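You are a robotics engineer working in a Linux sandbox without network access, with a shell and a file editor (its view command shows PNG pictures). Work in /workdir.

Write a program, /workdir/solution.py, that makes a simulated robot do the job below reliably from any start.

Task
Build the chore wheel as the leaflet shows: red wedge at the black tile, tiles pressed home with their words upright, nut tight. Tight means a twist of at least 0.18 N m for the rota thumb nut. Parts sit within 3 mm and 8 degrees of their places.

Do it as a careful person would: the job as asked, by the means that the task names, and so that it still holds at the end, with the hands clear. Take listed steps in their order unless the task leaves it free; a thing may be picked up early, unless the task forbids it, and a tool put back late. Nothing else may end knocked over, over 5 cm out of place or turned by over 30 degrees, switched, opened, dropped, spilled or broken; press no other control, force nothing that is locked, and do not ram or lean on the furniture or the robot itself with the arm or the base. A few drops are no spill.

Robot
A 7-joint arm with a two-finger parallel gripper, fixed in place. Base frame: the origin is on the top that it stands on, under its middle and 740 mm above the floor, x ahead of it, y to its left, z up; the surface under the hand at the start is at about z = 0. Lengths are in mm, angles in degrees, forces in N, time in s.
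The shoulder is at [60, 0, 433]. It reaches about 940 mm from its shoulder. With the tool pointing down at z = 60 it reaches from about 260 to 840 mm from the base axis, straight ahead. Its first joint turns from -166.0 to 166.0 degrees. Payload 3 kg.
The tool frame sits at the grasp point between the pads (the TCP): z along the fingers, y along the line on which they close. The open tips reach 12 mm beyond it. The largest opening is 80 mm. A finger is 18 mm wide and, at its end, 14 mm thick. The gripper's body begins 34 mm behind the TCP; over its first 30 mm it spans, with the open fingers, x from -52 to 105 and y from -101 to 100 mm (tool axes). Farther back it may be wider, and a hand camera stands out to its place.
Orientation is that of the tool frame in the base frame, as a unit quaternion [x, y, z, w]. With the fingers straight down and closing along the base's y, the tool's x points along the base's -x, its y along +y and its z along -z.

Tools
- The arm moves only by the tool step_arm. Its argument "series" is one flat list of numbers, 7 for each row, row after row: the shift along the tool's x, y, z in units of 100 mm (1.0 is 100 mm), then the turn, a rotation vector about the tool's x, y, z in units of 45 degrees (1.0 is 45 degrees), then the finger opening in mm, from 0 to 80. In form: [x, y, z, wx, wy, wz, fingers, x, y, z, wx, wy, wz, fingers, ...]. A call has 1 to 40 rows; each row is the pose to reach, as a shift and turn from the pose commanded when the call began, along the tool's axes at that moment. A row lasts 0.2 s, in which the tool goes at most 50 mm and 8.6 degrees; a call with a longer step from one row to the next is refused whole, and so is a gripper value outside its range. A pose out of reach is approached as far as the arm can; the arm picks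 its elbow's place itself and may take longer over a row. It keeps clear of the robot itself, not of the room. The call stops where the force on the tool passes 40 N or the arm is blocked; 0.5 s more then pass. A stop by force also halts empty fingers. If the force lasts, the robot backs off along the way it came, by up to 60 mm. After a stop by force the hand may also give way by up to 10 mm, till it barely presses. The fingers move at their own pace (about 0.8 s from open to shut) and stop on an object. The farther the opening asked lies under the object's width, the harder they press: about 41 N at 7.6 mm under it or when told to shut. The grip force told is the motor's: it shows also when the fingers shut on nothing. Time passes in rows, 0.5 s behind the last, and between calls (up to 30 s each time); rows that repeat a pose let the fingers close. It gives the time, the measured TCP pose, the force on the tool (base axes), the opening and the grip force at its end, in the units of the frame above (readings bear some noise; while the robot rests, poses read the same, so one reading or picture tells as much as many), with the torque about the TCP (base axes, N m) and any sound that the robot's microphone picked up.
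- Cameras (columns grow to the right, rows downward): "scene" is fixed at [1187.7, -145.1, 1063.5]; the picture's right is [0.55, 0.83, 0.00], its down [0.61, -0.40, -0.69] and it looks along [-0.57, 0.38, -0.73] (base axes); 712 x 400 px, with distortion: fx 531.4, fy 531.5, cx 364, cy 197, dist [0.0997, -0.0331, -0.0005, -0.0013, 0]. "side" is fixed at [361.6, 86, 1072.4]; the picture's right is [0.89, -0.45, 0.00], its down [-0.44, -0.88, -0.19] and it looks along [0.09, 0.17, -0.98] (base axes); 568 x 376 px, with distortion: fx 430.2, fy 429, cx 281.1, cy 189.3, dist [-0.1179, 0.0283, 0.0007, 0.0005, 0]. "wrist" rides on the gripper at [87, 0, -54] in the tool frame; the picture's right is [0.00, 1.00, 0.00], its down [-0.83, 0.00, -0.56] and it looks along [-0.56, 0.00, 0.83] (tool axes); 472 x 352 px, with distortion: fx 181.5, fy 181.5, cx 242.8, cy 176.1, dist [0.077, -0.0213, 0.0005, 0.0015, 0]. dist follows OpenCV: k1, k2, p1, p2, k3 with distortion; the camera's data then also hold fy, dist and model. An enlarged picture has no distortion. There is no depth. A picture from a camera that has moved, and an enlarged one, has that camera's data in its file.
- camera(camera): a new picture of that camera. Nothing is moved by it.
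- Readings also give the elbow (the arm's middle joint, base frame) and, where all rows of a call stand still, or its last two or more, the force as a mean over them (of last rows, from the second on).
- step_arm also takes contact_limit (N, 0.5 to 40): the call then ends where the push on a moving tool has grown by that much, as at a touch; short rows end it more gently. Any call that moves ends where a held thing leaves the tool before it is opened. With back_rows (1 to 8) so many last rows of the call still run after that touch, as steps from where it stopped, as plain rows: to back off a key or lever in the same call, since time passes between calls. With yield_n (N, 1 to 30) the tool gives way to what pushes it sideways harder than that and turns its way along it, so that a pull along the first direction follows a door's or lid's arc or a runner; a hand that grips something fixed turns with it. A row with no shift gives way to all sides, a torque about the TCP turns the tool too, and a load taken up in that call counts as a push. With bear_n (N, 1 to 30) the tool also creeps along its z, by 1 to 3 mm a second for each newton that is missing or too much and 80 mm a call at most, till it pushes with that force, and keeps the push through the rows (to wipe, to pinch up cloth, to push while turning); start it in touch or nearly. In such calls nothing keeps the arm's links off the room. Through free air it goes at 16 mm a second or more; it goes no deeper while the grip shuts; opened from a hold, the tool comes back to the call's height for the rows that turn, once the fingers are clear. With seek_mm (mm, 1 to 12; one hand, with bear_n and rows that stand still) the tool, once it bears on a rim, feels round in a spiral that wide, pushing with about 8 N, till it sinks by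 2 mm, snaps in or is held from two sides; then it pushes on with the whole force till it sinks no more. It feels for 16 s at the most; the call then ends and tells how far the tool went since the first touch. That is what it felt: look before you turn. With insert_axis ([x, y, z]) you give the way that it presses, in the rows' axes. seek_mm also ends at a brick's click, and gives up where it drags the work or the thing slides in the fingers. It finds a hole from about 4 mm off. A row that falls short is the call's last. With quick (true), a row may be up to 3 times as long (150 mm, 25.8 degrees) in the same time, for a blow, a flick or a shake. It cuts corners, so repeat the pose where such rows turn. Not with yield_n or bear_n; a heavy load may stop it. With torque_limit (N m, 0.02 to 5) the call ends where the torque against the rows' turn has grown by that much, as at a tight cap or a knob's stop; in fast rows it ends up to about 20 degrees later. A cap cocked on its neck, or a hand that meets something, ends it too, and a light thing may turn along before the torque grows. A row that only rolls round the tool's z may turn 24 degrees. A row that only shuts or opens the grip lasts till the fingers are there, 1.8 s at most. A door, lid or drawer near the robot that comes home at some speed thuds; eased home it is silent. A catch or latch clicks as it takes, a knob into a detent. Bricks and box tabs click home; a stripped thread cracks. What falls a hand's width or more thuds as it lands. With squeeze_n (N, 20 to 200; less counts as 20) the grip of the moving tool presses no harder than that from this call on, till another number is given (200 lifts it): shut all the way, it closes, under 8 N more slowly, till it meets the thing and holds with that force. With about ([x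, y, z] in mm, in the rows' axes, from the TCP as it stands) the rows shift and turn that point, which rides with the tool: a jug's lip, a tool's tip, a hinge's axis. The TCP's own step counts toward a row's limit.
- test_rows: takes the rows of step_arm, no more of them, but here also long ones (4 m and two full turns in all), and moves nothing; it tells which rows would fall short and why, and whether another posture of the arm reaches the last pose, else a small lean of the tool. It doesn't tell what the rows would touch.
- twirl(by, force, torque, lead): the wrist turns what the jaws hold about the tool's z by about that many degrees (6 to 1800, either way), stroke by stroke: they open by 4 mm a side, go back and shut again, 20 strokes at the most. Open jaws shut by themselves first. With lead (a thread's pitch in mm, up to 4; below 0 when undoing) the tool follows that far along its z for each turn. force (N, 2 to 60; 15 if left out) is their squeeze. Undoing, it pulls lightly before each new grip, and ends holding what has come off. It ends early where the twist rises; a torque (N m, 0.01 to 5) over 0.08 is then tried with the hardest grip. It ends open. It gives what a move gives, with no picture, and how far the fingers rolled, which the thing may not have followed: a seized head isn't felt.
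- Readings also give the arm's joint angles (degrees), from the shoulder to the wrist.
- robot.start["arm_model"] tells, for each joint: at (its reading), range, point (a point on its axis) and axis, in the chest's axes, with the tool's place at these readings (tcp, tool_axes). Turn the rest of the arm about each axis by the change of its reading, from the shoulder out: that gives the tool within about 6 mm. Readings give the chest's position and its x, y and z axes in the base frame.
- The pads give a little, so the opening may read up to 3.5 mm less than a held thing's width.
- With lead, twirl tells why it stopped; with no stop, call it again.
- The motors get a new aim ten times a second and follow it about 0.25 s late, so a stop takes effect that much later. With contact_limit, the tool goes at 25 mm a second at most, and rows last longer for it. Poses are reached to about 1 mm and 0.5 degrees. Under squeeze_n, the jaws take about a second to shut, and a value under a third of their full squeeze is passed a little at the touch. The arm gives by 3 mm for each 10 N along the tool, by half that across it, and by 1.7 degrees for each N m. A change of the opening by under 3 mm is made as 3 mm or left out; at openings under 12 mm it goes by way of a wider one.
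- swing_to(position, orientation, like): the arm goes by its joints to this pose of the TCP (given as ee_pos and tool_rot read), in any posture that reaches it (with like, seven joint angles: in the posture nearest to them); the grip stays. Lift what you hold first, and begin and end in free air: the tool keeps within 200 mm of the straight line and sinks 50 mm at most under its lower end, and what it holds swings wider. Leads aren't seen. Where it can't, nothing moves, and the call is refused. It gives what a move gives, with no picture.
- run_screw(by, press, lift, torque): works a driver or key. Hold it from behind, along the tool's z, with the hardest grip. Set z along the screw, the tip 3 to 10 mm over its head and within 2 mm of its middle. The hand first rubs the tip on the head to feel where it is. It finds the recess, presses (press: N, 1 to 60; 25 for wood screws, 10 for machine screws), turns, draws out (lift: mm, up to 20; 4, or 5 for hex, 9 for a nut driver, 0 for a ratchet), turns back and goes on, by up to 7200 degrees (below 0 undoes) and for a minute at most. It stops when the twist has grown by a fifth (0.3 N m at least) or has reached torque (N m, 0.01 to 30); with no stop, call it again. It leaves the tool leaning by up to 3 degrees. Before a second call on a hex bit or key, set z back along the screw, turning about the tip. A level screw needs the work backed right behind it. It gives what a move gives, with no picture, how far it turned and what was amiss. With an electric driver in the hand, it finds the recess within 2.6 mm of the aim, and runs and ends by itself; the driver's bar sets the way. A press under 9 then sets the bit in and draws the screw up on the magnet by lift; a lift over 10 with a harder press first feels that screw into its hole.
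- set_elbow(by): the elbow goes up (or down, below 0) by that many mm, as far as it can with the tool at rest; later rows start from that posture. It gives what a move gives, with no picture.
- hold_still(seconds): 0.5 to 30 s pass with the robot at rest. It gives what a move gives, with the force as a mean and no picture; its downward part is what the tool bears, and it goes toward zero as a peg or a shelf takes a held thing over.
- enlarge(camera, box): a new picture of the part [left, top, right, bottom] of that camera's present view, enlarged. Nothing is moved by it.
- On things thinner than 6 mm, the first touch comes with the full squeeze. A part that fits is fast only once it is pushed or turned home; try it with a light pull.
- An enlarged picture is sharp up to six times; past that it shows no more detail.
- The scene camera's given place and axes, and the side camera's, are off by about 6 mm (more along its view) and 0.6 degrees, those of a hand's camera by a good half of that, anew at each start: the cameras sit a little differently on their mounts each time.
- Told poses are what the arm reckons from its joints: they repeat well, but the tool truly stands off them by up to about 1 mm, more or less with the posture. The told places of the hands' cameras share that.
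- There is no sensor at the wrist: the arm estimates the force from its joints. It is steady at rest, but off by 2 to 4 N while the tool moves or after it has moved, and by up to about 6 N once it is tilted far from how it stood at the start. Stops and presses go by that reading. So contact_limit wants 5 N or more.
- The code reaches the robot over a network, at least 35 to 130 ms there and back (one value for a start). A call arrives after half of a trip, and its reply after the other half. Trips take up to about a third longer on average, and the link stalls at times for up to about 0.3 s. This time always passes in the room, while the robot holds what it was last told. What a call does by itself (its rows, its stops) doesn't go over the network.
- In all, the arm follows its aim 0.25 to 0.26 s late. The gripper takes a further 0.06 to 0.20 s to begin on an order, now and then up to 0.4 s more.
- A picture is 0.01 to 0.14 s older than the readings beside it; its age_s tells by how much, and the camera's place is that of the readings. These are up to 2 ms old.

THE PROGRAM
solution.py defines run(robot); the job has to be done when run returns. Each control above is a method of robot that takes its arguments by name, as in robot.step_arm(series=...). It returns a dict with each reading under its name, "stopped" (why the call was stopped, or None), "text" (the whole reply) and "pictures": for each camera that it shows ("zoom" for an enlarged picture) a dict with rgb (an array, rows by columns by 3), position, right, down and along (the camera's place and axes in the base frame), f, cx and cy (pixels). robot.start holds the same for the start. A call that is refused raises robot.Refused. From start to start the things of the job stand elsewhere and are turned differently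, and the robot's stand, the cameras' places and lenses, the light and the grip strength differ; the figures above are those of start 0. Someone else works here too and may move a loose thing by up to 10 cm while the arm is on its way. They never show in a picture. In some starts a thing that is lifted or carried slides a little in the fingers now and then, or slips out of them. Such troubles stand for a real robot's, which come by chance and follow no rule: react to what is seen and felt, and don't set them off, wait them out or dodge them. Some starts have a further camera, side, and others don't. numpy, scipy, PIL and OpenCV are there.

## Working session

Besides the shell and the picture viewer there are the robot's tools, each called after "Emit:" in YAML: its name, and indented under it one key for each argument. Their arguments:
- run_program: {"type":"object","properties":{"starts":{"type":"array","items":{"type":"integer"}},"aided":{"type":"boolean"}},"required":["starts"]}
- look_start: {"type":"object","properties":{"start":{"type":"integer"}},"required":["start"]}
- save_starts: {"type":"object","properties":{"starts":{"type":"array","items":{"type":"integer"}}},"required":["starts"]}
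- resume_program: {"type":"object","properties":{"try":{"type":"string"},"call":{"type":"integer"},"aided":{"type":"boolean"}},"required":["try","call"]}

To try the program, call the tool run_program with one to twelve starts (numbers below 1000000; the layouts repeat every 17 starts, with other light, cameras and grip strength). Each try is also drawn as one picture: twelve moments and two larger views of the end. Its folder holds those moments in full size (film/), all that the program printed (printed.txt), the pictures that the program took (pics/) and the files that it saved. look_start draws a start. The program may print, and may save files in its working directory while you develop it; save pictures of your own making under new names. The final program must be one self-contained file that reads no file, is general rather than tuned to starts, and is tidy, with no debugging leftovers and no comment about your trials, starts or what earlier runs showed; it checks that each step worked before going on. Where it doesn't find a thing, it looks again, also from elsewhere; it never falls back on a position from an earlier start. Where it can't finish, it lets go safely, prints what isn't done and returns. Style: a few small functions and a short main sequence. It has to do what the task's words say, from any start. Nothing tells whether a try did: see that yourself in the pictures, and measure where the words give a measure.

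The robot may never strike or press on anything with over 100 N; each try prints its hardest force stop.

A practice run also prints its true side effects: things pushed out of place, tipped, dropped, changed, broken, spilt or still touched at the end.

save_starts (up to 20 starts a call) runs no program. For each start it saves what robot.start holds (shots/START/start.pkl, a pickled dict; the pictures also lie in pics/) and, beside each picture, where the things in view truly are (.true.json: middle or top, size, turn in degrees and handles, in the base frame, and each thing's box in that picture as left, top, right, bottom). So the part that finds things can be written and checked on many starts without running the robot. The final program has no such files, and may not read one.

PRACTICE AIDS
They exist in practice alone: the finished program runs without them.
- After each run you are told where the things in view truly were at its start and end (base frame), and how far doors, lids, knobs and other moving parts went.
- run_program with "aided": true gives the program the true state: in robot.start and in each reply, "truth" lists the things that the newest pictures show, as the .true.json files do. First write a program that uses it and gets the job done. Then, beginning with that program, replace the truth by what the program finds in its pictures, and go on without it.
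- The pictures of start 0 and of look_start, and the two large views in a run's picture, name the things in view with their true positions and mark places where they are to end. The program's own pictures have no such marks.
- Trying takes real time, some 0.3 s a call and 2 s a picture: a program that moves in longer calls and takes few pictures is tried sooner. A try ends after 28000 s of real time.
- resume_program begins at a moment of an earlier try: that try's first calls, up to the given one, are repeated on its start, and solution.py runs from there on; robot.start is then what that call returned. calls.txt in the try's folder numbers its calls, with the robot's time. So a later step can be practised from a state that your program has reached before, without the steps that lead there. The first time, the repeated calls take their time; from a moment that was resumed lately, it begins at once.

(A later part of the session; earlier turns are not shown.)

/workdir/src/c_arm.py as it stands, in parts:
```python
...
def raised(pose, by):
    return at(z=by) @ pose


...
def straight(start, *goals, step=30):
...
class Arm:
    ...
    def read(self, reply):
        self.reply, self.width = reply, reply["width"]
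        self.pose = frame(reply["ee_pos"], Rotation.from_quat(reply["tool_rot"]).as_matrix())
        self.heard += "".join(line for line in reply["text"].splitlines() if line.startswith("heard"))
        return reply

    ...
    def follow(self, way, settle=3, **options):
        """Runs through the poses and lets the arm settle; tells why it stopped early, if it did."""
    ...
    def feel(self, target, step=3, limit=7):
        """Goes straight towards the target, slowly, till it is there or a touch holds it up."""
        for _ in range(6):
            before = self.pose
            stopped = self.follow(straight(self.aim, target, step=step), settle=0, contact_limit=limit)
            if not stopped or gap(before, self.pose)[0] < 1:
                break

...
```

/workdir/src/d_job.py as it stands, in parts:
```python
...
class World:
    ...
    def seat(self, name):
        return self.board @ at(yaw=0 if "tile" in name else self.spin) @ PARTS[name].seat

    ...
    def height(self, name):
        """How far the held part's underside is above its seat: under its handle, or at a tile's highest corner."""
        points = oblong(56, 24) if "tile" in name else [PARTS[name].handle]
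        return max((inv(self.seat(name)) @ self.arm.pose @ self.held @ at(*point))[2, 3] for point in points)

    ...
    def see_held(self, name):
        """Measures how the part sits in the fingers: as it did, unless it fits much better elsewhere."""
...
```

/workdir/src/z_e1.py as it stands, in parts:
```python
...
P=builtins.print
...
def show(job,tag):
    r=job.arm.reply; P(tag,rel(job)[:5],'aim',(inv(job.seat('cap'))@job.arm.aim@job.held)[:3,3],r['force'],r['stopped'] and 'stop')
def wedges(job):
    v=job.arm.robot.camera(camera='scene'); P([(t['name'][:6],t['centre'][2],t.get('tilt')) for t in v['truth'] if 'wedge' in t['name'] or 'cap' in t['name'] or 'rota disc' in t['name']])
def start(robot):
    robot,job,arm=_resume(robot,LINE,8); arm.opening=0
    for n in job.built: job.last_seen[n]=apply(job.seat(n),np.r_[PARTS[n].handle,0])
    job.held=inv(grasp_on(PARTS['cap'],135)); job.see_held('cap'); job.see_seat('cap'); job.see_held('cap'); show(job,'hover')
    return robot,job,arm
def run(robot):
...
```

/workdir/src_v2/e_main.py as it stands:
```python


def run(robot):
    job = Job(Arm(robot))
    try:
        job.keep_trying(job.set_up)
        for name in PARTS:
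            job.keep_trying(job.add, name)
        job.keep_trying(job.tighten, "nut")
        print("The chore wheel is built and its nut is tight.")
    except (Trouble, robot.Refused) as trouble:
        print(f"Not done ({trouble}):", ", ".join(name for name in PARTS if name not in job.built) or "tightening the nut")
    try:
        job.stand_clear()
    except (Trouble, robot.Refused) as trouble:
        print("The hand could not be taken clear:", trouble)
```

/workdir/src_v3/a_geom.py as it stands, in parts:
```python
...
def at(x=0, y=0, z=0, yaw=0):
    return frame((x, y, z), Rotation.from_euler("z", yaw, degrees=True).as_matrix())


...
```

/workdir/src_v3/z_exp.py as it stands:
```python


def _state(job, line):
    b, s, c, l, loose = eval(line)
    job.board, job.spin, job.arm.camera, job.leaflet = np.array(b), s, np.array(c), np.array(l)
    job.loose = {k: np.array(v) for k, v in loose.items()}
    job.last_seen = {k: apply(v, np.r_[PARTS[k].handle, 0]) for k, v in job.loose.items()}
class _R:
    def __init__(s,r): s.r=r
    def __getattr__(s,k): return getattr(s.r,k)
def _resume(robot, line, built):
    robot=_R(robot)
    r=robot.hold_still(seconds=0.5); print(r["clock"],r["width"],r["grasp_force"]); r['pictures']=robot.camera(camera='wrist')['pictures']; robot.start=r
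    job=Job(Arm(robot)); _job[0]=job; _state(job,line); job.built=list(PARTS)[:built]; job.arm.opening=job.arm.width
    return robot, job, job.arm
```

```bash
cd /workdir && cat src/d_job.py
```

```text
# ---------------------------------------------------------------- what is where

FINDING_ORDER = sorted(PARTS, key=lambda name: (name in ("black tile", "nut"), name != "disc"))
SEARCH_SPOTS = [(x, y) for y in (10, -170, 130) for x in (-270, 270, 0)]
LEVELS = 3, BOARD_TOP, 38
WHEEL = "spacer", "disc", "wedge", "cap", "nut"


def pivot_at(pose, point):
    return frame(apply(pose, np.array(point, float)))


class World:
    """What is known of the board, the wheel's spin on it, and the loose, held and built parts."""

    def __init__(self, arm):
        self.arm, self.board, self.leaflet, self.spin = arm, None, None, 0
        self.loose, self.last_seen, self.built, self.held = {}, {}, [], None

    def seat(self, name):
        return self.board @ at(yaw=0 if "tile" in name else self.spin) @ PARTS[name].seat

    def missing(self):
        return [name for name in PARTS if name not in self.built]

    def assembly(self, *kinds, without=None):
        """The board with all that is built on it, or just the built things of these kinds."""
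        shape = Shape().add(BOARD.shape, np.eye(4)) if not kinds or "board" in kinds else Shape()
        for name in self.built:
            if name != without and (not kinds or name.split()[-1] in kinds):
                shape.add(PARTS[name].shape, inv(self.board) @ self.seat(name))
        return shape

    def clearance(self, tool, opening, skip):
        """The room between the hand and all that is known, but for one loose part."""
        points = apply(tool, hand_points(opening))
        things = [(self.assembly(), self.board), (LEAFLET, self.leaflet)]
        things += [(PARTS[name].shape, pose) for name, pose in self.loose.items() if name != skip]
        rooms = [shape.distance(apply(inv(pose), points)) for shape, pose in things]
        return min(STAND.distance(points) - 4, 8 * (points[:, 2].min() + 0.5), *rooms)

    def height(self, name):
        """How far the held part's underside is above its seat: under its handle, or at a tile's highest corner."""
        points = oblong(56, 24) if "tile" in name else [PARTS[name].handle]
        return max((inv(self.seat(name)) @ self.arm.pose @ self.held @ at(*point))[2, 3] for point in points)

    # ------------------------------------------------------------ the board

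    def board_spots(self):
        """Where to look for the board: where it was, where the fixed cameras suggest, and all round."""
        if self.board is not None:
            yield self.board[:3, 3] * [1, 1, 0]
        view = View(self.arm.robot.camera(camera="scene")["pictures"]["scene"])
        guesses = [refine([view], BOARD.shape, guess, [4, 4, 5, 0.3, 0.3, 2])
                   for _, guess in sightings(view, BOARD, np.array([200, 0, 0]), 900, 4)]
        for pose, _ in sorted(guesses, key=lambda guess: -guess[1])[:3]:
            yield pose[:3, 3] * [1, 1, 0]
        for bearing in (0, 35, -35, 70, -70):
            yield np.r_[SHOULDER, 0] + 450 * at(yaw=bearing)[:3, 0]

    def find_board(self, name=None):
        for side, spot in enumerate(self.board_spots()):
            view = self.arm.overlook(spot, side)
            for _, guess in sightings(view, BOARD, spot, 300, 2.5) if view else []:
                pose, support = refine([view], self.assembly("board", "tile"), guess, [4, 4, 3, 0.2, 0.2, 2],
                                       blockers=self.in_hand(name) + [(self.assembly(*WHEEL), guess)])
                if support > 0.6:
                    old = np.eye(4) if self.board is None else self.board
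                    self.board = at(*pose[:2, 3], old[2, 3], yaw_of(pose) - yaw_of(old)) @ frame(axes=old[:3, :3])
                    if self.leaflet is None:
                        moved = 30 < norm(spot - self.board[:3, 3]) < 125
                        self.leaflet = frame(spot, self.board[:3, :3]) if moved else self.board
                    return self.see_wheel([view], name, range(-60, 61, 15))
        raise Trouble("the board was not found")

    def calibrate(self):
        """Finds the board's exact pose and the camera's true place on the hand, from several sides."""
        arm, views = self.arm, []
        bearing = polar(self.board)[1]
        for turn, lean, height in ((0, 25, 190), (-75, 5, 190), (-20, 0, 115), (70, 10, 130), (150, 5, 170)):
            arm.travel(outward(tool_at(self.board[:3, 3] + [0, 0, height], bearing + turn, lean), 330))
            views.append(arm.look())

        def poses_for(values):
            board = self.board @ twist(values[:6])
            return [view.pose @ inv(view.pose @ twist(values[6:])) @ board for view in views]

        values, support = fit(views, BOARD.shape, poses_for, [4, 4, 0.25, 0.05, 0.05, 1, 3, 3, 4, 0.3, 0.3, 0.3],
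                              shares=(1, 0.6, 0.3, 0.15, 0, 0, 0))
        if support < 0.55:
            raise Trouble("the board was not made out")
        self.board, arm.camera = self.board @ twist(values[:6]), arm.camera @ twist(values[6:])

    def in_hand(self, name):
        return [] if self.held is None else [(PARTS[name].shape, self.arm.pose @ self.held)]

    def see_wheel(self, views, name, turns=(0,)):
        """Measures the wheel's spin; gives the shift by which it sits off the stud's axis."""
        if "disc" not in self.built:
            return np.eye(4)
        wheel, middle = self.assembly("disc", "wedge"), pivot_at(self.board, (0, 0, 40))
        blockers = self.in_hand(name) + [(self.assembly("cap", "nut"), self.board)]
        fits = [refine(views, wheel, self.board @ at(yaw=turn), [0.4, 0.4, 0.4, 0.2, 0.2, 6], middle, blockers)
                for turn in turns]
        pose, _ = max(fits, key=lambda one: one[1] - gap(self.board, one[0])[1] / 1000)
        turn = yaw_of(inv(self.board) @ pose)
        self.spin += turn
        return pose @ inv(self.board @ at(yaw=turn))

    def see_board(self, name, views):
        """Measures the board anew, most of all at this part's seat; gives what see_wheel gives."""
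        part = PARTS[name]
        blockers = self.in_hand(name) + [(self.assembly(*WHEEL), self.board)]
        board, support = refine(views, self.assembly("board", "tile"), self.board, [3, 3, 1, 0.15, 0.15, 1.5],
                                pivot_at(self.seat(name), (*part.handle, part.entry)), blockers)
        if 0 < support < 0.5:
            raise Trouble("the board is not where it was")
        self.board = board
        return self.see_wheel(views, name)

    # ------------------------------------------------------------ the parts

    def recognise(self, name, guess, doubt):
        """Takes a close look for a loose part near the guess; notes its pose and gives the view if it is there."""
        part = PARTS[name]
        view = self.arm.look(apply(guess, part.corners(4 * doubt)))
        middle = guess @ at(*part.handle, part.face)
        pose, support = refine([view], part.shape, guess, [doubt, doubt, 0.8, 0.1, 0.1, 4], middle)
        if support < (0.55 if name == "nut" else 0.68):
            tipped, rival = refine([view], part.shape, guess, [doubt, doubt, 6, 8, 8, 4], middle)
            pose, support = (tipped, rival) if rival > support + 0.12 else (pose, support)
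        if part.word:
            pose = max((pose, pose @ at(yaw=180)), key=lambda way: likeness_at(view, part, way))
        self.loose.pop(name, None)
        if support > (0.4 if part.word else 0.55) and likeness_at(view, part, pose) > 0.58:
            self.loose[name], self.last_seen[name] = pose, apply(pose, np.r_[part.handle, 0])
            return view

    def could_lie(self, name, pose):
        """Whether the part would rest on something there, and clear of all else."""
        middle = pose @ at(*PARTS[name].handle, 6)
        things = [(PARTS[other].shape, place) for other, place in self.loose.items()] + [(self.assembly(), self.board)]
        room, behind = (min(shape.distance((inv(place) @ middle)[None, :3, 3]) for shape, place in some)
                        for some in (things, [(LEAFLET, self.leaflet @ at(0, 25)), (LEAFLET, self.leaflet @ at(0, 200))]))
        return min(room, behind) > 0 and (pose[2, 3] < 10 or room < 20)

    def survey(self, spot, side=0, wanted=None):
        """Looks down on the spot and notes the loose parts that lie round it."""
        view = self.arm.overlook(spot * [1, 1, 0], side)
        if view is None:
            return
        self.loose = {name: pose for name, pose in self.loose.items() if norm(self.last_seen[name] - spot) > 130}
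        for name in FINDING_ORDER:
            for level in LEVELS if name == wanted else LEVELS[:1]:
                if name not in self.loose and name not in self.built:
                    any(score > 0.55 and self.could_lie(name, guess) and self.recognise(name, guess, 2.5)
                        for score, guess in sightings(view, PARTS[name], np.r_[spot[:2], level], SIGHT, 1.5))

    def find(self, name):
        """Looks for a loose part where it was last seen, and then all round the board."""
        spots = [apply(self.board, np.array([x, y, 0])) for x, y in SEARCH_SPOTS]
        near = self.last_seen.get(name, self.board[:3, 3])
        for side, spot in enumerate([near, near] + sorted(spots, key=lambda spot: norm(spot - near))):
            if name not in self.loose:
                self.survey(spot, side, name)
        if name not in self.loose:
            raise Trouble("it was not found")

    def see_held(self, name):
        """Measures how the part sits in the fingers: as it did, unless it fits much better elsewhere."""
        arm, part = self.arm, PARTS[name]
        if arm.width < 5:
            raise Trouble("it is not in the fingers")
        guess, blockers = arm.pose @ self.held, [(self.assembly(), self.board)]
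        if arm.hidden_share(part, guess, arm.pose) > 0.7:
            return
        for margin in (7, 25):
            views = [arm.look(apply(guess, part.corners(margin)))]
            (pose, support), (slid, rival) = (refine(views, part.shape, guess, spreads, arm.pose, blockers) for spreads in (
                [0.4, 0.8, 0.4, 0.5, 0.7, 0.7], margin * np.array([0.25, 0.1, 0.3, 0.15, 0.5, 0.5])))
            if max(support, rival) > (0.6 if margin < 10 else 0.5):
                self.held = inv(arm.pose) @ (slid if rival > support + 0.07 else pose)
                return
        raise Trouble("it was not made out in the fingers")

    def see_seat(self, name):
        """Measures the board in a wide and a close picture of the part's seat; gives the wheel's shift and the views."""
        part, seat = PARTS[name], self.seat(name)
        points = PARTS["disc"].corners(4) if "wedge" in name else part.corners(15)
        views = [self.arm.look(), self.arm.look(np.vstack([apply(raised(seat, z), points) for z in (0, part.entry)]))]
        return self.see_board(name, views), views

    def shows_seated(self, name, views, slack=0):
        """Whether the views show the part true to its seat, and at most the slack above it."""
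        part, guess, within = PARTS[name], raised(self.seat(name), slack / 2), 2.2 + slack / 2
        middle, blockers = guess @ at(*part.handle), [(self.assembly(without=name), self.board)]
        pose, support = refine(views, part.shape, guess, [1, 1, min(within, 4), 3, 3, 3], middle, blockers)
        off = untwist(inv(middle) @ pose @ at(*part.handle))
        true = norm(off[3:5]) < 4.5 and abs(off[5]) < 5 and support > 0.58 if part.period else norm(off[3:5]) < 9
        return support > 0.5 and norm(off[:2]) < 2.6 and abs(off[2]) < within and true

    def sits(self, name, slack=0):
        """Looks, from two sides if in doubt, whether the part sits in its seat."""
        views = []
        for _ in range(2):
            if views or self.arm.aim[2, 3] > 240:
                self.arm.look_from_aside(self.last_seen[name])
            views += self.see_seat(name)[1]
            if self.shows_seated(name, views, slack):
                return True
        return False

    def wedges_sit(self):
        """Whether all wedges are still in their pockets; those that are not count as missing again."""
        _, views = self.see_seat("red wedge")
        strays = [name for name in self.built if "wedge" in name and not (self.shows_seated(name, views) or self.sits(name))]
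        self.built = [name for name in self.built if name not in strays]
        return not strays


# ---------------------------------------------------------------- the job

CARRY_HEIGHT, TRIES = 100, 7
HELD_UPRIGHT = "cap", "nut"
RESTS = [(100, 55), (-100, 55), (100, 105), (-100, 105)]


def strain(tool):
    """How awkward the wrist's turn is at this pose of the tool."""
    _, bearing, _, yaw = polar(tool)
    return max(0, abs(yaw - bearing - 45) - 100) / 10 + abs(wrap(yaw - bearing)) / 200


def grasp_on(part, yaw, lean=0):
    drop = 12 * np.cos(np.radians(lean)) + 8.3 * np.sin(np.radians(lean))
    return tool_at((*part.handle, part.tips + drop), yaw, lean)


class Job(World):
    """The steps of the assembly."""

    def __init__(self, arm):
        super().__init__(arm)
        self.picked, self.taken_from, self.felt_home = None, None, False
        self.tried, self.failures = [], 0

    def set_up(self):
        self.find_board()
        self.calibrate()
        for x, y in SEARCH_SPOTS[:2]:
            self.survey(apply(self.board, np.array([x, y, 0])))

    # ------------------------------------------------------------ picking up

    def grasp_cost(self, name, grasp, width):
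        part, start = PARTS[name], self.loose[name]
        room = self.clearance(start @ grasp, width + 10, name)
        near, far = (self.arm.hidden_share(part, start, tool) for tool in (start @ grasp, way_up(start @ grasp, 110)[-1]))
        cost = tilt_of(grasp) / 20 + strain(start @ grasp) + max(0, 8 - room) / 2 + near + 8 * far
        cost += 6 * (name in HELD_UPRIGHT and tilt_of(grasp) > 1)
        cost += sum(2 for tool in self.tried if max(gap(tool, start @ grasp)) < 18)
        if part.period == 360:
            goal = self.seat(name) @ grasp
            cost += strain(goal) / 2 + 10 * (self.clearance(goal, width + 8, name) < 0)
            cost += 2 * self.arm.hidden_share(part, self.seat(name), goal)
            cost += width / 8 * (abs(wrap(yaw_of(grasp) - 90, 180)) > 1)
        return cost if room > 0 else np.inf

    def choose_grasp(self, name):
        """The tool's pose on the part and the part's width there: clear of all else, and within reach."""
        part = PARTS[name]
        options = [(grasp_on(part, yaw, lean), width) for yaw, width in part.grips
                   for lean in ((42, 47) if name == "spacer" else (0, 20, 33, 40, 47))]
        costs = np.array([self.grasp_cost(name, *option) for option in options])
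        self.arm.ease_shoulder()
        for grasp, width in (options[k] for k in np.argsort(costs) if costs[k] < np.inf):
            way = route(self.arm.aim, self.loose[name] @ grasp)
            if part.period == 360:
                way += route(way[-1], self.seat(name) @ grasp)
            if self.arm.reaches(way):
                return grasp, width
        del self.loose[name]
        raise Trouble("there is no way to take hold of it")

    def pick(self, name):
        arm, part = self.arm, PARTS[name]
        arm.opening = 80
        self.find(name)
        expected, (grasp, width) = self.loose[name], self.choose_grasp(name)
        self.tried.append(expected @ grasp)
        arm.travel(way_up(expected @ grasp, 110)[-1])
        view = self.recognise(name, expected, 4)
        if view is None or max(gap(expected @ grasp, self.loose[name] @ grasp)) > 12:
            raise Trouble("it is not where it was")
        pose, arm.opening = self.loose.pop(name), width + 11
        arm.go(straight(arm.aim, backed(pose @ grasp, 55), backed(pose @ grasp, 25), step=15))
        arm.feel(pose @ grasp, 4)
        arm.follow([arm.aim], settle=2)
        if gap(arm.pose, pose @ grasp)[0] > 4:
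            raise Trouble("the fingers met something")
        pose, _ = refine([view, arm.look(apply(pose, part.corners(7)))], part.shape, pose, [1, 1, 0.6, 0.1, 0.1, 1])
        arm.grip(0)
        if abs(arm.width - width + 1) > 4:
            raise Trouble("the fingers missed it")
        self.held, self.picked, self.taken_from = inv(arm.pose) @ pose, name, pose
        self.tried, self.failures, self.felt_home, arm.heard = [], 0, False, ""

    def let_go(self, rise=60):
        arm = self.arm
        arm.grip(arm.width + 10)
        self.held = None
        arm.follow([raised(arm.aim, 4)], settle=0)
        arm.go([raised(arm.aim, rise - 4)], within=12)
        arm.grip(80)

    def put_down(self, name, place):
        """Sets the held part down there, by touch."""
        goal = place @ inv(self.held)
        self.arm.travel(raised(goal, 15))
        self.arm.feel(raised(goal, -8), 1.5)
        self.let_go(60 if STAND.distance(raised(goal, 60)[None, :3, 3]) > 110 else 8)
        self.loose[name], self.last_seen[name] = place, place[:3, 3]

    # ------------------------------------------------------------ putting in place

    def choose_place(self, name, places):
        """The best of the places, and the turn that the part's symmetry allows, to bring the held part to."""
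        options = [(place, at(yaw=turn)) for place in places for turn in np.arange(0, 360, PARTS[name].period or 15)]

        def cost(option):
            goal = option[0] @ option[1] @ inv(self.held)
            away = abs(wrap(yaw_of(goal) - yaw_of(self.leaflet) - 90)) if tilt_of(goal) > 10 else 180
            return strain(goal) + max(0, 6 - self.clearance(goal, self.arm.width + 8, name)) / 2 + max(0, 80 - away) / 40

        for place, turn in sorted(options, key=cost):
            goal = place @ turn @ inv(self.held)
            hover = raised(goal, CARRY_HEIGHT - place[2, 3])
            if self.arm.reaches(route(self.arm.aim, hover, hover[2, 3]) + straight(hover, goal)):
                return place, turn
        raise Trouble("there is no way to its place")

    def bring(self, name):
        """Carries the held part to just above where it begins to fit."""
        arm, part = self.arm, PARTS[name]
        _, turn = self.choose_place(name, [self.seat(name)])
        out = 5 if "wedge" in name else 0

        def tool(height, out=0):
            return self.seat(name) @ at(0, out, height) @ turn @ inv(self.held)

        high = tool(CARRY_HEIGHT - part.seat[2, 3], out)
        arm.travel(high, high[2, 3])
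        self.see_board(name, [arm.look()])
        if part.period == 360:
            arm.go(straight(arm.aim, tool(part.entry + 28, out), step=15))
        self.see_held(name)
        play, _ = self.see_seat(name)
        low, lowest = (np.eye(4) if name == "nut" else play) @ [tool(part.entry + 6, out), tool(part.entry + 3)]
        self.last_seen[name] = apply(self.seat(name), np.r_[part.handle, 0])
        arm.go(straight(arm.aim, low, step=10) + straight(low, lowest, step=2), within=0.45)

    def insert(self, name):
        """Lowers the held part into its seat, feeling for the way in wherever it catches.

        The cap grips the hub and would shake the wheel, so it is only pushed straight, firmer each time."""
        arm, rest = self.arm, PARTS[name].rest
        for attempt in range(4):
            firmer = attempt if name == "cap" else 0
            if attempt and not firmer:
                arm.follow([arm.aim], settle=1, bear_n=8, seek_mm=3, insert_axis=(-arm.pose[2, :3]).tolist())
            arm.feel(raised(arm.pose, rest - 1 - 1.2 * firmer - self.height(name)), 1.4, 8 + 3 * firmer)
            self.see_held(name)
            if self.height(name) < rest + 2:
                return
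        raise Trouble("it does not go in")

    def press(self):
        """Pushes down till the tile snaps home; tells whether it has."""
        arm = self.arm
        for limit in (22, 34):
            if "snap" not in arm.heard:
                arm.follow(straight(arm.aim, raised(arm.aim, -16), step=1.2), contact_limit=limit)
        return "snap" in arm.heard

    def press_with_tips(self, name):
        arm = self.arm
        arm.grip(0)
        arm.go([tool_at(apply(self.seat(name), np.array([0, 0, PARTS[name].face + 20])), yaw_of(arm.aim))])
        self.press()
        self.let_go()

    def fit_in(self, name):
        self.bring(name)
        self.insert(name)
        if name == "nut":
            return self.run_down()
        self.felt_home = "tile" not in name or self.press()
        self.let_go()

    def set_aside(self, name):
        """Sets the held part down on a free corner of the board."""
        place, turn = self.choose_place(name, [self.board @ at(x, y, BOARD_TOP) for x, y in RESTS])
        self.taken_from = place @ turn
        self.put_down(name, place @ turn)

    def take_off(self, name):
        """Lifts the part off the stud again."""
        if name in self.built:
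            self.survey(self.board[:3, 3], wanted=self.missing()[0])
            self.built.remove(name)
        if self.held is None and self.sits(name, 4):
            self.loose[name] = self.seat(name)
            self.pick(name)
        if self.held is not None:
            self.set_aside(name)

    # ------------------------------------------------------------ the wheel and its nut

    def straighten_wheel(self, within):
        """Turns the wheel by the red wedge's knob till that wedge is at the black tile."""
        arm, red = self.arm, PARTS["red wedge"]
        for _ in range(3):
            if abs(self.spin) < within:
                return
            seat = self.seat("red wedge")
            grasp = min((raised(grasp_on(red, yaw), 2) for yaw in (90, 270)), key=lambda grasp: strain(seat @ grasp))
            arm.opening = 26
            arm.travel(raised(seat @ grasp, 50))
            self.see_seat("red wedge")
            arm.feel(self.seat("red wedge") @ grasp, 3)
            arm.grip(0)
            spins = np.linspace(self.spin, 0, int(abs(self.spin) / 2) + 2)
            arm.follow([self.board @ at(yaw=spin) @ red.seat @ grasp for spin in spins], contact_limit=12)
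            self.spin = yaw_of(inv(self.board) @ arm.pose @ inv(grasp))
            self.let_go()
            self.see_seat("red wedge")
        if abs(self.spin) > 7:
            raise Trouble("the wheel does not turn into place")

    def run_down(self):
        """Turns the nut down the stud till it is snug."""
        arm, self.held = self.arm, None
        for _ in range(4):
            self.felt_home = arm.twirl(1080, SNUG)
            if self.felt_home or arm.width < 35:
                break
        arm.unwind()

    def reach_for_nut(self, height=0):
        """Lowers the open jaws round the nut on the stud."""
        arm, grasp = self.arm, raised(grasp_on(PARTS["nut"], polar(self.board)[1] - yaw_of(self.board)), height)
        arm.opening = 44
        arm.travel(raised(self.seat("nut") @ grasp, 50))
        self.see_seat("nut")
        arm.go(straight(arm.aim, raised(self.seat("nut") @ grasp, 20), step=15))
        arm.feel(self.seat("nut") @ grasp)

    def tighten(self, name):
        """Turns the snug nut till its twist is tight, and a little on with a grip too light to strip it."""
        arm = self.arm
        self.reach_for_nut()
        tight = any(arm.twirl(120, TIGHT) for _ in range(5))
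        arm.grip(0, squeeze_n=32)
        arm.follow([arm.aim @ at(yaw=turn) for turn in range(2, 13, 2)])
        arm.grip(44)
        arm.unwind()
        if not (tight and self.sits(name) and abs(self.spin) < 8) or "crack" in arm.heard:
            raise Trouble("it is not tight with the wheel in place")

    # ------------------------------------------------------------ the steps, and trying again

    def is_home(self, name):
        """Whether a part let go at its seat sits there; a tile gets the press, the nut the turns that it lacks.

        A cap that is a little high is left for the nut to draw down."""
        seat = apply(self.seat(name), np.r_[PARTS[name].handle, 0])
        if self.held is not None or norm((self.last_seen.get(name, np.inf) - seat)[:2]) > 40:
            return False
        if self.felt_home and self.sits(name):
            return True
        if name == "cap":
            return self.sits(name, 4)
        if name == "nut" and self.sits(name, 10):
            self.reach_for_nut(5)
            self.run_down()
        elif "tile" in name and self.sits(name, 2.5):
            self.press_with_tips(name)
        elif self.felt_home or name == "nut" or "tile" in name:
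            return False
        return self.sits(name)

    def add(self, name):
        if self.is_home(name):
            return self.built.append(name)
        if self.held is None:
            if name in ("cap", "nut") and not self.wedges_sit():
                return
            if name == "nut":
                self.straighten_wheel(3)
            self.pick(name)
        if name in HELD_UPRIGHT and tilt_of(self.held) > 8:
            self.set_aside(name)
            self.pick(name)
        self.fit_in(name)
        if not self.is_home(name):
            raise Trouble("it does not sit in its place")
        self.built.append(name)

    def back_out(self, name):
        """Comes clear of the work, and notes whether the part is still in the fingers."""
        arm = self.arm
        arm.follow([arm.aim], settle=2)
        if self.held is not None:
            pose = arm.pose @ self.held
            self.last_seen[name] = apply(pose, np.r_[PARTS[name].handle, 0])
            if arm.width < 5:
                self.held = None
            elif gap(pose, self.board)[0] < 160 and pose[2, 3] < CARRY_HEIGHT:
                arm.feel(raised(arm.pose, CARRY_HEIGHT - pose[2, 3]), 5, 15)
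        if self.held is None and arm.opening == 0:
            arm.grip(arm.width + 10)

    def recover(self, name):
        self.back_out(name)
        self.failures += 1
        if self.held is not None and (self.failures > 1 or name == "disc"):
            self.put_down(name, self.taken_from)
            del self.loose[name]
        self.arm.unwind()
        self.find_board(name)

    def keep_trying(self, step, *name):
        for attempt in range(TRIES):
            try:
                if attempt and name:
                    self.recover(*name)
                return step(*name)
            except (Trouble, self.arm.robot.Refused) as trouble:
                print(*name or ["setting up"], "-", trouble)
        raise Trouble("gave up")

    def build(self):
        """Adds the parts in their order; the cap comes off again for a wedge that has left its pocket."""
        for _ in range(len(PARTS) + 12):
            if "cap" in self.built and any("wedge" in name for name in self.missing()):
                self.keep_trying(self.take_off, "cap")
            self.keep_trying(self.add, self.missing()[0])
            if not self.missing():
                return
        raise Trouble("the wedges do not stay in place")

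    def stand_clear(self):
        """Sets down what is still held and takes the hand up out of the way."""
        self.back_out(self.picked)
        if self.held is not None:
            self.put_down(self.picked, self.taken_from)
        self.arm.unwind()
```

```bash
cd /workdir && cat src/c_arm.py src/e_main.py
```

```text
# ---------------------------------------------------------------- the arm

OVERLOOK, SIGHT = 300, 230
PITCH, SNUG, TIGHT = 1.25, 0.15, 0.22


def raised(pose, by):
    return at(z=by) @ pose


def backed(pose, by):
    return pose @ at(z=-by)


def polar(pose):
    """Radius, bearing and height about the shoulder, and the tool's yaw within the wrist's range."""
    x, y = pose[:2, 3] - SHOULDER
    bearing = np.degrees(np.arctan2(y, x))
    return np.array([np.hypot(x, y), bearing, pose[2, 3], bearing + 45 + wrap(yaw_of(pose) - bearing - 45)])


def outward(pose, least):
    """The pose, moved out from the shoulder if it lies nearer than that."""
    radius, bearing, _, _ = polar(pose)
    return at(*max(0, least - radius) * at(yaw=bearing)[:2, 0]) @ pose


def straight(start, *goals, step=30):
    way = [start]
    for goal in goals:
        distance, angle = gap(way[-1], goal)
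        count = int(max(distance / step, angle / 7)) + 1
        way += [between(way[-1], goal, k / count) for k in range(1, count + 1)]
    return way[1:]


def arc(a, b):
    """An eased way round the robot's base from a to b."""
    start, end = polar(a), polar(b)
    leans = [frame(axes=(at(yaw=-yaw_of(pose)) @ pose)[:3, :3]) for pose in (a, b)]
    turn = abs(end[3] - start[3]) + gap(*leans)[1]
    count = int(max(gap(a, b)[0] / 24, turn / 5.2)) + 2
    way = []
    for time in np.arange(1, count + 1) / count:
        share = time - 0.4 * np.sin(2 * np.pi * time) / (2 * np.pi)
        radius, bearing, height, yaw = start + share * (end - start)
        way.append(at(*SHOULDER + radius * at(yaw=bearing)[:2, 0], height, yaw) @ between(*leans, share))
    return way


def way_up(pose, height):
    """Up from a pose near the table, and out from whatever the tool leans under and from the robot's body."""
    way = [raised(pose, 10)]
    if tilt_of(pose) > 10 and STAND.distance(raised(pose, 85 - pose[2, 3])[None, :3, 3]) < 130 > pose[2, 3] + 30:
        way.append(backed(way[-1], 60))
    for level, radius in ((130, 0), (165, 320), (height, 350)):
        way.append(outward(raised(way[-1], max(min(level, height) - way[-1][2, 3], 0)), radius))
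        if height < level + 15:
            return way


def route(start, goal, height=130):
    """Up to the height, or along at a high start's height, round to the goal, and down."""
    height = max(height, min(start[2, 3], OVERLOOK) if start[2, 3] > 250 else 0)
    out, back = ([pose] if pose[2, 3] > height - 25 else way_up(pose, height) for pose in (start, goal))
    return straight(start, *out) + arc(out[-1], back[-1]) + straight(*back[::-1], goal)


class Arm:
    """Moves in the base frame, and pictures of the hand's camera."""

    def __init__(self, robot):
        self.robot, self.opening, self.heard = robot, 80, ""
        self.read(robot.start)
        self.aim = self.pose
        self.lens = robot.start["pictures"]["wrist"]
        self.camera = inv(self.pose) @ View(self.lens).pose

    def read(self, reply):
        self.reply, self.width = reply, reply["width"]
        self.pose = frame(reply["ee_pos"], Rotation.from_quat(reply["tool_rot"]).as_matrix())
        self.heard += "".join(line for line in reply["text"].splitlines() if line.startswith("heard"))
        return reply

    def rows(self, way):
        series, last = [], np.zeros(3)
        for pose in way:
            six = untwist(inv(self.aim) @ pose)
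            axis = six[3:] / (norm(six[3:]) + 1e-9)
            last = min((six[3:] + turn * axis for turn in (0, -360, 360)), key=lambda same: norm(same - last))
            series += [*(six[:3] / 100).tolist(), *(last / 45).tolist(), float(self.opening)]
        return series

    def reaches(self, way):
        kept = way[::-max(3, len(way) // 40 + 1)][::-1]
        try:
            return "every row is in reach" in self.robot.test_rows(series=self.rows(kept))["text"]
        except self.robot.Refused:
            return False

    def follow(self, way, settle=3, **options):
        """Runs through the poses and lets the arm settle; tells why it stopped early, if it did."""
        poses = straight(self.aim, *way, step=45) + way[-1:] * settle
        for first in range(0, len(poses), 40):
            part = poses[first:first + 40]
            stopped = self.read(self.robot.step_arm(series=self.rows(part), **options))["stopped"]
            short = "out of reach" in self.reply["text"]
            self.aim = self.pose if stopped or short or "bear_n" in options else part[-1]
            if stopped and "left the tool" in stopped:
                raise Trouble("it slipped out of the fingers")
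            if stopped or short:
                return stopped

    def go(self, way, within=3):
        """A move through free air."""
        for _ in range(3):
            stopped = self.follow(way)
            if stopped:
                raise Trouble(stopped)
            self.aim = between(self.aim, self.pose, 1 if gap(self.aim, self.pose)[0] > 1.2 else 0.4)
            miss = gap(self.pose, way[-1])[0]
            if miss < within:
                return
            way = way[np.argmin([sum(gap(self.pose, pose)) for pose in way]) + 2:] or way[-1:]
        if miss > 4:
            raise Trouble("the arm fell short")

    def feel(self, target, step=3, limit=7):
        """Goes straight towards the target, slowly, till it is there or a touch holds it up."""
        for _ in range(6):
            before = self.pose
            stopped = self.follow(straight(self.aim, target, step=step), settle=0, contact_limit=limit)
            if not stopped or gap(before, self.pose)[0] < 1:
                break

    def grip(self, opening, **options):
        self.opening = min(opening, 80)
        self.follow([self.aim], settle=1, **options)

    def travel(self, goal, height=130, within=3):
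        self.go(route(self.aim, goal, height), within)

    def unwind(self):
        """Rises, and swings wrist and elbow back into their easy posture, with the tool pointing down."""
        self.go(straight(self.aim, *way_up(self.aim, 165)), within=25)
        radius, bearing, height, _ = polar(self.aim)
        goal = tool_at((*SHOULDER + np.clip(radius, 320, 620) * at(yaw=bearing)[:2, 0], min(height, 220)), bearing)
        turn = Rotation.from_matrix(goal[:3, :3]).as_quat()
        with contextlib.suppress(self.robot.Refused):
            self.read(self.robot.swing_to(position=goal[:3, 3].tolist(), orientation=turn.tolist(),
                                          like=[float(bearing), 15, 0, 140, 0, 25, 0]))
            self.aim = self.pose

    def ease_shoulder(self):
        if abs(self.reply["joint angles"][2]) > 75:
            self.unwind()

    def twirl(self, by, torque):
        """Turns the nut in the jaws; tells whether the twist has risen to the torque."""
        self.read(self.robot.twirl(by=by, force=15, torque=torque, lead=PITCH))
        self.aim, self.opening = self.pose, self.width
        return "rose to the torque" in self.reply["text"]

    def hidden_share(self, part, pose, tool):
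        """How much of the part the robot's stand hides from the hand's camera."""
        return STAND.hides(apply(pose, part.corners()), (tool @ self.camera)[:3, 3], 0).mean()

    def look_from_aside(self, spot):
        """Takes the hand over the spot, turned well away from how it stands."""
        radius, bearing, _, _ = polar(frame(spot))
        yaws = bearing + np.array([-20, 100] if radius > 280 else [70, 135])
        self.travel(outward(tool_at((*spot[:2], 150), max(yaws, key=lambda yaw: abs(yaw - polar(self.aim)[3]))), 320))

    def overlook(self, spot, side=0):
        """A picture of the table round the spot from high above, or None if the arm cannot get there."""
        stances = [(0, 28), (80, 28), (150, 28), (-70, 28)]
        self.ease_shoulder()
        for turn, lean in stances[side % 4:] + stances[:side % 4] + [(0, 0)]:
            tool = tool_at((0, 0, 0), polar(frame(spot))[1] + turn, lean)
            eye = tool @ self.camera
            sight = eye[:3, :3] @ [0, -0.15, 1]
            tool[:3, 3] = spot + sight / sight[2] * (OVERLOOK - spot[2] + eye[2, 3]) - eye[:3, 3]
            if STAND.distance(apply(tool, hand_points(80))) > 40 and self.reaches(route(self.aim, tool, OVERLOOK)):
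                self.travel(tool, OVERLOOK, within=10)
                return self.look(spot + np.c_[circle(SIGHT, corners=8), np.zeros(8)])

    def look(self, points=None):
        """An enlarged picture of the hand's camera that takes in the points, or nearly all it sees."""
        size = np.array(self.lens["rgb"].shape[1::-1])
        low, high = np.zeros(2), size * [1, 0.84]
        if points is not None:
            pixels = project(self.lens, apply(inv(self.pose @ self.camera), points))
            low, high = pixels.min(0).clip(0, size), pixels.max(0).clip(0, size)
        half = size * np.clip(((high - low) / size).max(), 1 / 6, 0.84) / 2
        middle = ((low + high) / 2).clip(half, size - half)
        reply = self.robot.enlarge(camera="wrist", box=[int(v) for v in (*middle - half, *middle + half)])
        view = View(reply["pictures"]["zoom"], [(hand_shape(self.width + 2.5), self.pose), (STAND, np.eye(4))])
        view.pose = self.pose @ self.camera
        return view


def run(robot):
    job = Job(Arm(robot))
    try:
        job.keep_trying(job.set_up)
        job.build()
        job.keep_trying(job.tighten, "nut")
        print("The chore wheel is built and its nut is tight.")
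    except (Trouble, robot.Refused) as trouble:
        print(f"Not done ({trouble}):", ", ".join(job.missing()) or "tightening the nut")
    try:
        job.stand_clear()
    except (Trouble, robot.Refused) as trouble:
        print("The hand could not be taken clear:", trouble)
```

```bash
cd /workdir && cat src/a2_parts.py; cat src/z_log.py; cat chk.py part.sh
```

```text
# ---------------------------------------------------------------- the kit

class Look:
    """How a thing looks from above: its shape, the height of its face, its colour (hue, how far that
    may stray, least and most saturation), the turn after which it is the same again (0 for any),
    and the word on its face with the height of the letters."""

    def __init__(self, shape, face, colour, period=360, word=None):
        self.shape, self.face, self.colour, self.period, self.word = shape, face, colour, period, word

    def corners(self, margin=0):
        points = self.shape.edges[:, :3]
        spans = zip(points.min(0) - margin, points.max(0) + margin)
        return np.stack(np.meshgrid(*spans), -1).reshape(-1, 3)


class Part(Look):
    """seat: its place on the board; entry: how far above that it begins to fit; tips: how high above
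    its underside the finger tips stay; grips: (yaw, width) pairs; handle: where it is gripped;
    rest: from how far above its seat it is pressed or screwed home."""

    def __init__(self, look, seat, entry, tips, grips, handle=(0, 0), rest=0):
        super().__init__(*look)
        self.seat, self.entry, self.tips, self.grips, self.handle, self.rest = seat, entry, tips, grips, handle, rest


def all_round(width, step=15):
    return [(yaw, width) for yaw in range(0, 360, step)]


def tile(name, colour, word):
    look = Shape(0.55).prism(oblong(56, 24), 0, 18, 1.5), 18, colour, 360, word
    return Part(look, at(*SOCKETS[name], BOARD_TOP), 6, 9.5, [(90, 56), (270, 56), (0, 24), (180, 24)], rest=1.2)


def wedge(yaw, colour):
    grips = [(turn, 13) for turn in (90, 270, 65, 115, 245, 295)]
    return Part((wedge_shape(), 10, colour), at(z=33, yaw=yaw), 6, 12, grips, (0, KNOB_RADIUS))


def grey(saturation):
    return 0, 180, 0, saturation


BOARD = Look(board_shape(), BOARD_TOP, grey(0.42))
NUT_SHAPE = Shape().rim(circle(14), 16, 1, crease=True).solid(circle(14), 5, 16)
NUT_SHAPE.prism(circle(14.6), 5, 15.3, crease=False).prism(circle(8), 0, 5, 6)
PARTS = {
    "purple tile": tile("purple tile", (270, 30, 0.25, 1), ("BATH", 12.5)),
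    "green tile": tile("green tile", (112, 35, 0.3, 1), ("FLOORS", 8.3)),
    "black tile": tile("black tile", grey(0.5), ("BINS", 14)),
    "spacer": Part((round_shape(20.1, 10, 4.35), 10, grey(0.35), 0), at(z=BOARD_TOP), 64, 1.5, all_round(40)),
    "disc": Part((disc_shape(), 11.3, (32, 14, 0.45, 1), 120), at(z=28), 54, 20, all_round(28, 30)),
    "blue wedge": wedge(120, (211, 18, 0.5, 1)),
    "yellow wedge": wedge(-120, (50, 12, 0.65, 1)),
    "red wedge": wedge(0, (2, 16, 0.5, 1)),
    "cap": Part((round_shape(21.5, 26, 4.4), 26, (44, 16, 0.4, 1), 0), at(z=45), 21, 16.5, all_round(43)),
    "nut": Part((NUT_SHAPE, 16, grey(0.45), 0), at(z=71), 11, 4, all_round(30), rest=6.8),
}


np.set_printoptions(precision=2,suppress=True,linewidth=200)
import pickle, sys, builtins
def _log(*a,file=None):
    builtins.print(*a,file=file or open('log.txt','a'))
def print(*a):
    builtins.print(*a); _log('!!',*a)
_n=[0]; _job=[None]; _now=[None]
def _who(k=2):
    f=sys._getframe(k); out=[]
    while f and len(out)<3 and f.f_code.co_name not in ('run','keep_trying','add','build'):
        if not f.f_code.co_name.startswith(('_','<')): out.append(f.f_code.co_name)
        f=f.f_back
    return '<'.join(out)
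def _S(s): return (s.solids,s.edges)
_refine=refine
def refine(views,shape,guess,spreads,pivot=None,blockers=(),**kw):
    r=_refine(views,shape,guess,spreads,pivot,blockers,**kw); _n[0]+=1
    pv=guess if pivot is None else pivot
    def pic(p): return {**p,'rgb':cv2.imencode('.png',p['rgb'])[1]}
    pickle.dump(dict(views=[(pic(v.picture),v.pose,getattr(v,'width',80),v.hand[0][1] if v.hand else None,None) for v in views],shape=_S(shape),guess=guess,spreads=spreads,pivot=pivot,blockers=[(_S(s),p) for s,p in blockers],kw=kw,result=r),open(f'fit{_n[0]:03d}.pkl','wb'))
    _log(f'  [{_n[0]}]',_who(),untwist(inv(pv)@r[0]@inv(guess)@pv),round(r[1],2))
    return r
_look=Arm.look
def _look2(self,*a,**k):
    v=_look(self,*a,**k); v.width=self.width; return v
Arm.look=_look2
_read=Arm.read
def _read2(self,reply):
    _read(self,reply); job=_job[0]; who=_who()
    if job:
        extra=[l for l in reply['text'].split('\n') if l.split(':')[0] not in ('clock','ee_pos','tool_rot','force','wrist_torque','width','grasp_force','joint angles','elbow','chest position','chest axes','mean force') and not l.startswith('joints allow')]
        rel=''
        if job.held is not None and _now[0]:
            part=PARTS[_now[0]]; H=at(*part.handle); rel=untwist(inv(job.seat(_now[0])@H)@self.pose@job.held@H)
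        if extra or not who.startswith('follow<go') or (len(rel) and norm(rel[:2])<2 and rel[2]<part.entry+5):
            _log('   ',who.replace('follow<',''),rel if len(rel) else self.pose[:3,3],'F',reply['force'],'w',reply['width'],'j',[round(reply['joint angles'][k]) for k in (2,4,5,6)],'t',reply['clock'],' | '.join(extra)[:300].replace('the force on the tool changed by as much as was asked; the commanded pose now lies on the row\'s line, as far along as the tool got','touch'))
    return reply
Arm.read=_read2
def _wrap(cls,name,after):
    f=getattr(cls,name)
    def _g(self,*a,**k):
        if isinstance(self,World): _job[0]=self
        r=f(self,*a,**k); after(self,r,*a); return r
    setattr(cls,name,_g)
def _cg(self,r,name):
    _now[0]=name; g,w=r; _log('GRASP',name,'yaw',round(yaw_of(g)),'lean',round(tilt_of(g)),w,polar(self.loose[name]@g),'t',self.arm.reply['clock'])
_wrap(Job,'choose_grasp',_cg)
_wrap(World,'recognise',lambda s,r,name,g,d: _log('SEEN' if r else 'NOT SEEN',name,(s.last_seen[name],round(yaw_of(s.loose[name]),1),round(tilt_of(s.loose[name]),1),round(likeness_at(r,PARTS[name],s.loose[name]),2)) if r else g[:3,3]))
_wrap(World,'find_board',lambda s,r,*a: _log('BOARD',s.board[:3,3],yaw_of(s.board),'spin',s.spin))
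_wrap(World,'calibrate',lambda s,r: _log('CALIB',s.board[:3,3],yaw_of(s.board),s.arm.camera[:3,3]))
_wrap(World,'sits',lambda s,r,name,*a: (_log('SEATED' if r else 'NOT SEATED',name,'spin',round(s.spin,1),'t',s.arm.reply['clock']),_log('STATE',repr((s.board.tolist(),float(s.spin),s.arm.camera.tolist(),s.leaflet.tolist(),{k:v.tolist() for k,v in s.loose.items()})),file=open('state.txt','a'))))
_wrap(World,'wedges_sit',lambda s,r: _log('WEDGES',r,s.missing()))
_wrap(Job,'tighten',lambda s,r,n: _log('TIGHT',s.board[:3,3],round(yaw_of(s.board),1),'spin',round(s.spin,1)))
_wrap(Arm,'overlook',lambda s,r,spot,*a: _log('OVERLOOK',spot,r is not None,'t',s.reply['clock']))
# chk.py rundir... : insert heights and events per part
import re,sys
for d in sys.argv[1:]:
    L=open(f'runs/{d}/log.txt').read().split('\n'); out=[]
    for l in L:
        if l.startswith('GRASP'):
            m=re.match(r'GRASP (.*) yaw (\S+) lean (\S+)',l); out.append(f'| {m.group(1)[:3]}{m.group(1)[-2:]}/{m.group(3)}')
        m=re.match(r'\s+(feel<insert|insert)\S* \[([^\]]*)\]',l)
        if m:
            v=[float(x) for x in m.group(2).split()]
            s=('S' if m.group(1)=='insert' else '')+f'{v[2]:.1f}'
            if not(out and s[0]!='S' and re.match(r'-?\d',out[-1]) and abs(float(out[-1])-v[2])<0.5): out.append(s)
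        m=re.search(r'fingers rolled: (\d+)',l)
        if m: out.append('tw'+m.group(1)+('R' if 'rose' in l else ''))
        if l.startswith('!!'): out.append('<<'+l[3:40]+'>>')
        if l.startswith('NOT SEATED'): out.append('['+l[:16]+']')
        if l.startswith('NOT SEEN'): out.append('?')
        if l.startswith('TIGHT'): out.append('spin '+l.split()[-1])
    print(d,' '.join(out))
# part.sh rundir from-pattern [lines] [width]
sed -n "/$2/,\$p" runs/$1/log.txt | grep -v -E 'let_go|grip<|^    pick|feel<pick|see_board<|see_wheel<|find_board' | sed 's/<fit_in//; s/<bring//; s/stopped in row//; s/; the commanded pose is now the measured one//; s/array//; s/np.float[0-9]*//g' | cut -c1-${4:-150} | head -${3:-60}
```

```bash
cd /workdir && python3 - <<'E'
s=open('src/z_e1.py').read()
s=s[:s.index('def wedges')]+'''def wedges(job):
    v=job.arm.robot.camera(camera='scene'); return [(t['name'][:3],t['centre'][2],t.get('tilt')) for t in v['truth'] if 'wedge' in t['name'] or 'cap' in t['name'] or 'rota disc' in t['name']]
'''+s[s.index('def start'):s.index('def run')]+'''def run(robot):
    robot,job,arm=start(robot)
    top=arm.aim
    arm.feel(raised(arm.pose,6-job.height('cap')),1.4,8); job.see_held('cap'); mid=arm.aim
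    z0=(inv(job.seat('cap'))@mid@job.held)[2,3]
    for dx,dy in ((0,0),(0,0),(1,0),(-1,0),(0,1),(0,-1),(2,0),(-2,0),(0,2),(0,-2),(1,1),(-1,1),(0,0)):
        arm.follow([at(dx,dy)@mid])
        arm.follow(straight(arm.aim,raised(at(dx,dy)@mid,-3.3-z0),step=1)); P(dx,dy,end=' '); show(job,'')
        w=wedges(job)
        if any(abs(z-46)>0.5 for n,z,t in w if n in('red','yel','blu')): P(w)
        arm.follow(straight(arm.aim,raised(at(dx,dy)@mid,2),step=1))
    P(w)
'''
open('src/z_e1.py','w').write(s)
E
sh build.sh src/z_log.py src/z_exp.py src/z_e1.py
```

```text
(no output)
```

Emit:
resume_program:
  try: "041_start70"
  call: 285
  aided: true

```text
start 70: the program ran to its end; ended at 544 s after 60 calls; force stops 0; side effects: rota hub cap is still touched; picture: runs/043_start70/film.png
truly, at the start (base frame, mm): rota board middle [383.0, 291.0, 41.0], turned -4.0 degrees; nylon spacer middle [174.0, 244.0, 9.0], turned -177.0 degrees; rota disc middle [100.0, 368.0, 23.0], turned 3.0 degrees; hub cap middle [38.0, 238.0, 17.0], turned -177.0 degrees; red room wedge middle [632.0, 234.0, 17.0], turned 1.0 degrees; yellow room wedge middle [629.0, 395.0, 17.0], turned 1.0 degrees; blue room wedge middle [631.0, 314.0, 17.0], turned 1.0 degrees; rota thumb nut middle [106.0, 241.0, 12.0], turned -177.0 degrees; black bins tile middle [742.0, 230.0, 13.0], turned 91.0 degrees; green floors tile middle [739.0, 402.0, 13.0], turned 91.0 degrees; purple bath tile middle [741.0, 316.0, 13.0], turned 91.0 degrees; grey disc tray middle [102.0, 323.0, 6.0], turned 3.0 degrees; chore wheel leaflet middle [446.0, 587.0, 133.0], turned 2.0 degrees
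truly, at the end (base frame, mm): rota board middle [382.0, 290.0, 41.0], turned -4.0 degrees; rota disc middle [381.0, 270.0, 47.0], turned -4.0 degrees; hub cap middle [381.0, 270.0, 65.0], turned 133.0 degrees; red room wedge middle [384.0, 310.0, 46.0], turned -3.0 degrees; yellow room wedge middle [415.0, 248.0, 46.0], turned -124.0 degrees; blue room wedge middle [345.0, 252.0, 46.0], turned 116.0 degrees; rota thumb nut middle [106.0, 241.0, 12.0], turned -177.0 degrees; black bins tile middle [387.0, 367.0, 27.0], turned -4.0 degrees; green floors tile middle [470.0, 194.0, 27.0], turned -4.0 degrees; purple bath tile middle [283.0, 206.0, 27.0], turned -4.0 degrees; grey disc tray middle [102.0, 323.0, 6.0], turned 3.0 degrees; grey piece tray middle [671.0, 315.0, 6.0], turned 1.0 degrees; chore wheel leaflet middle [446.0, 587.0, 133.0], turned 2.0 degrees; blue network plug middle [718.0, 496.0, 7.0], turned -157.0 degrees; blue network plug middle [758.0, 496.0, 7.0], turned 29.0 degrees
432.4 41.5 31.0
hover [-0.02 -1.03 24.89  0.27  0.08] aim [-0.02 -1.03 24.89] [1.7, 2.9, -0.2] None
0 0  [ 0.48 -0.42  1.89  0.5   0.13] aim [-0.   -0.92 -3.3 ] [0.3, 2.2, 13.1] None
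0 0  [ 0.49 -0.06  0.19  0.46  0.02] aim [-0.   -0.92 -3.3 ] [-0.1, 3.4, 7.5] None
1 0  [0.78 0.16 1.99 0.46 0.02] aim [ 1.   -0.87 -3.3 ] [-2.9, 3.2, 12.0] None
-1 0  [-0.31 -0.1   0.19  0.46  0.02] aim [-1.   -0.98 -3.3 ] [1.4, 1.5, 6.9] None
0 1  [ 0.15 -0.02  1.69  0.35  0.06] aim [-0.06  0.08 -3.3 ] [-0.7, -0.5, 10.3] None
0 -1  [ 0.07 -1.18  1.49  0.39  0.17] aim [ 0.05 -1.92 -3.3 ] [-0.7, 0.0, 10.1] None
2 0  [ 0.71 -0.79  1.59  0.28  0.21] aim [ 1.99 -0.81 -3.3 ] [-4.7, -2.9, 11.2] None
-2 0  [ 0.05 -0.42  1.59  0.42 -0.09] aim [-2.   -1.03 -3.3 ] [2.3, -2.0, 10.3] None
0 2  [-0.49 -0.09  1.49  0.24  0.1 ] aim [-0.11  1.08 -3.3 ] [-4.6, -3.7, 13.7] None
0 -2  [ 0.24 -0.8   1.49  0.61  0.09] aim [ 0.1  -2.92 -3.3 ] [-3.0, 4.2, 8.5] None
1 1  [ 0.58 -1.33  1.39  0.24  0.1 ] aim [ 0.94  0.13 -3.3 ] [-4.2, -2.5, 11.8] None
-1 1  [ 0.15 -0.32  1.39  0.42 -0.09] aim [-1.05  0.02 -3.3 ] [-1.4, -3.8, 9.8] None
0 0  [ 0.47 -0.32  1.29  0.5   0.13] aim [-0.   -0.92 -3.3 ] [-1.7, 1.1, 9.0] None
[('rot', 47.0, 0), ('hub', 60.0, 0), ('red', 46.0, 0), ('yel', 46.0, 0), ('blu', 46.0, 0)]
```

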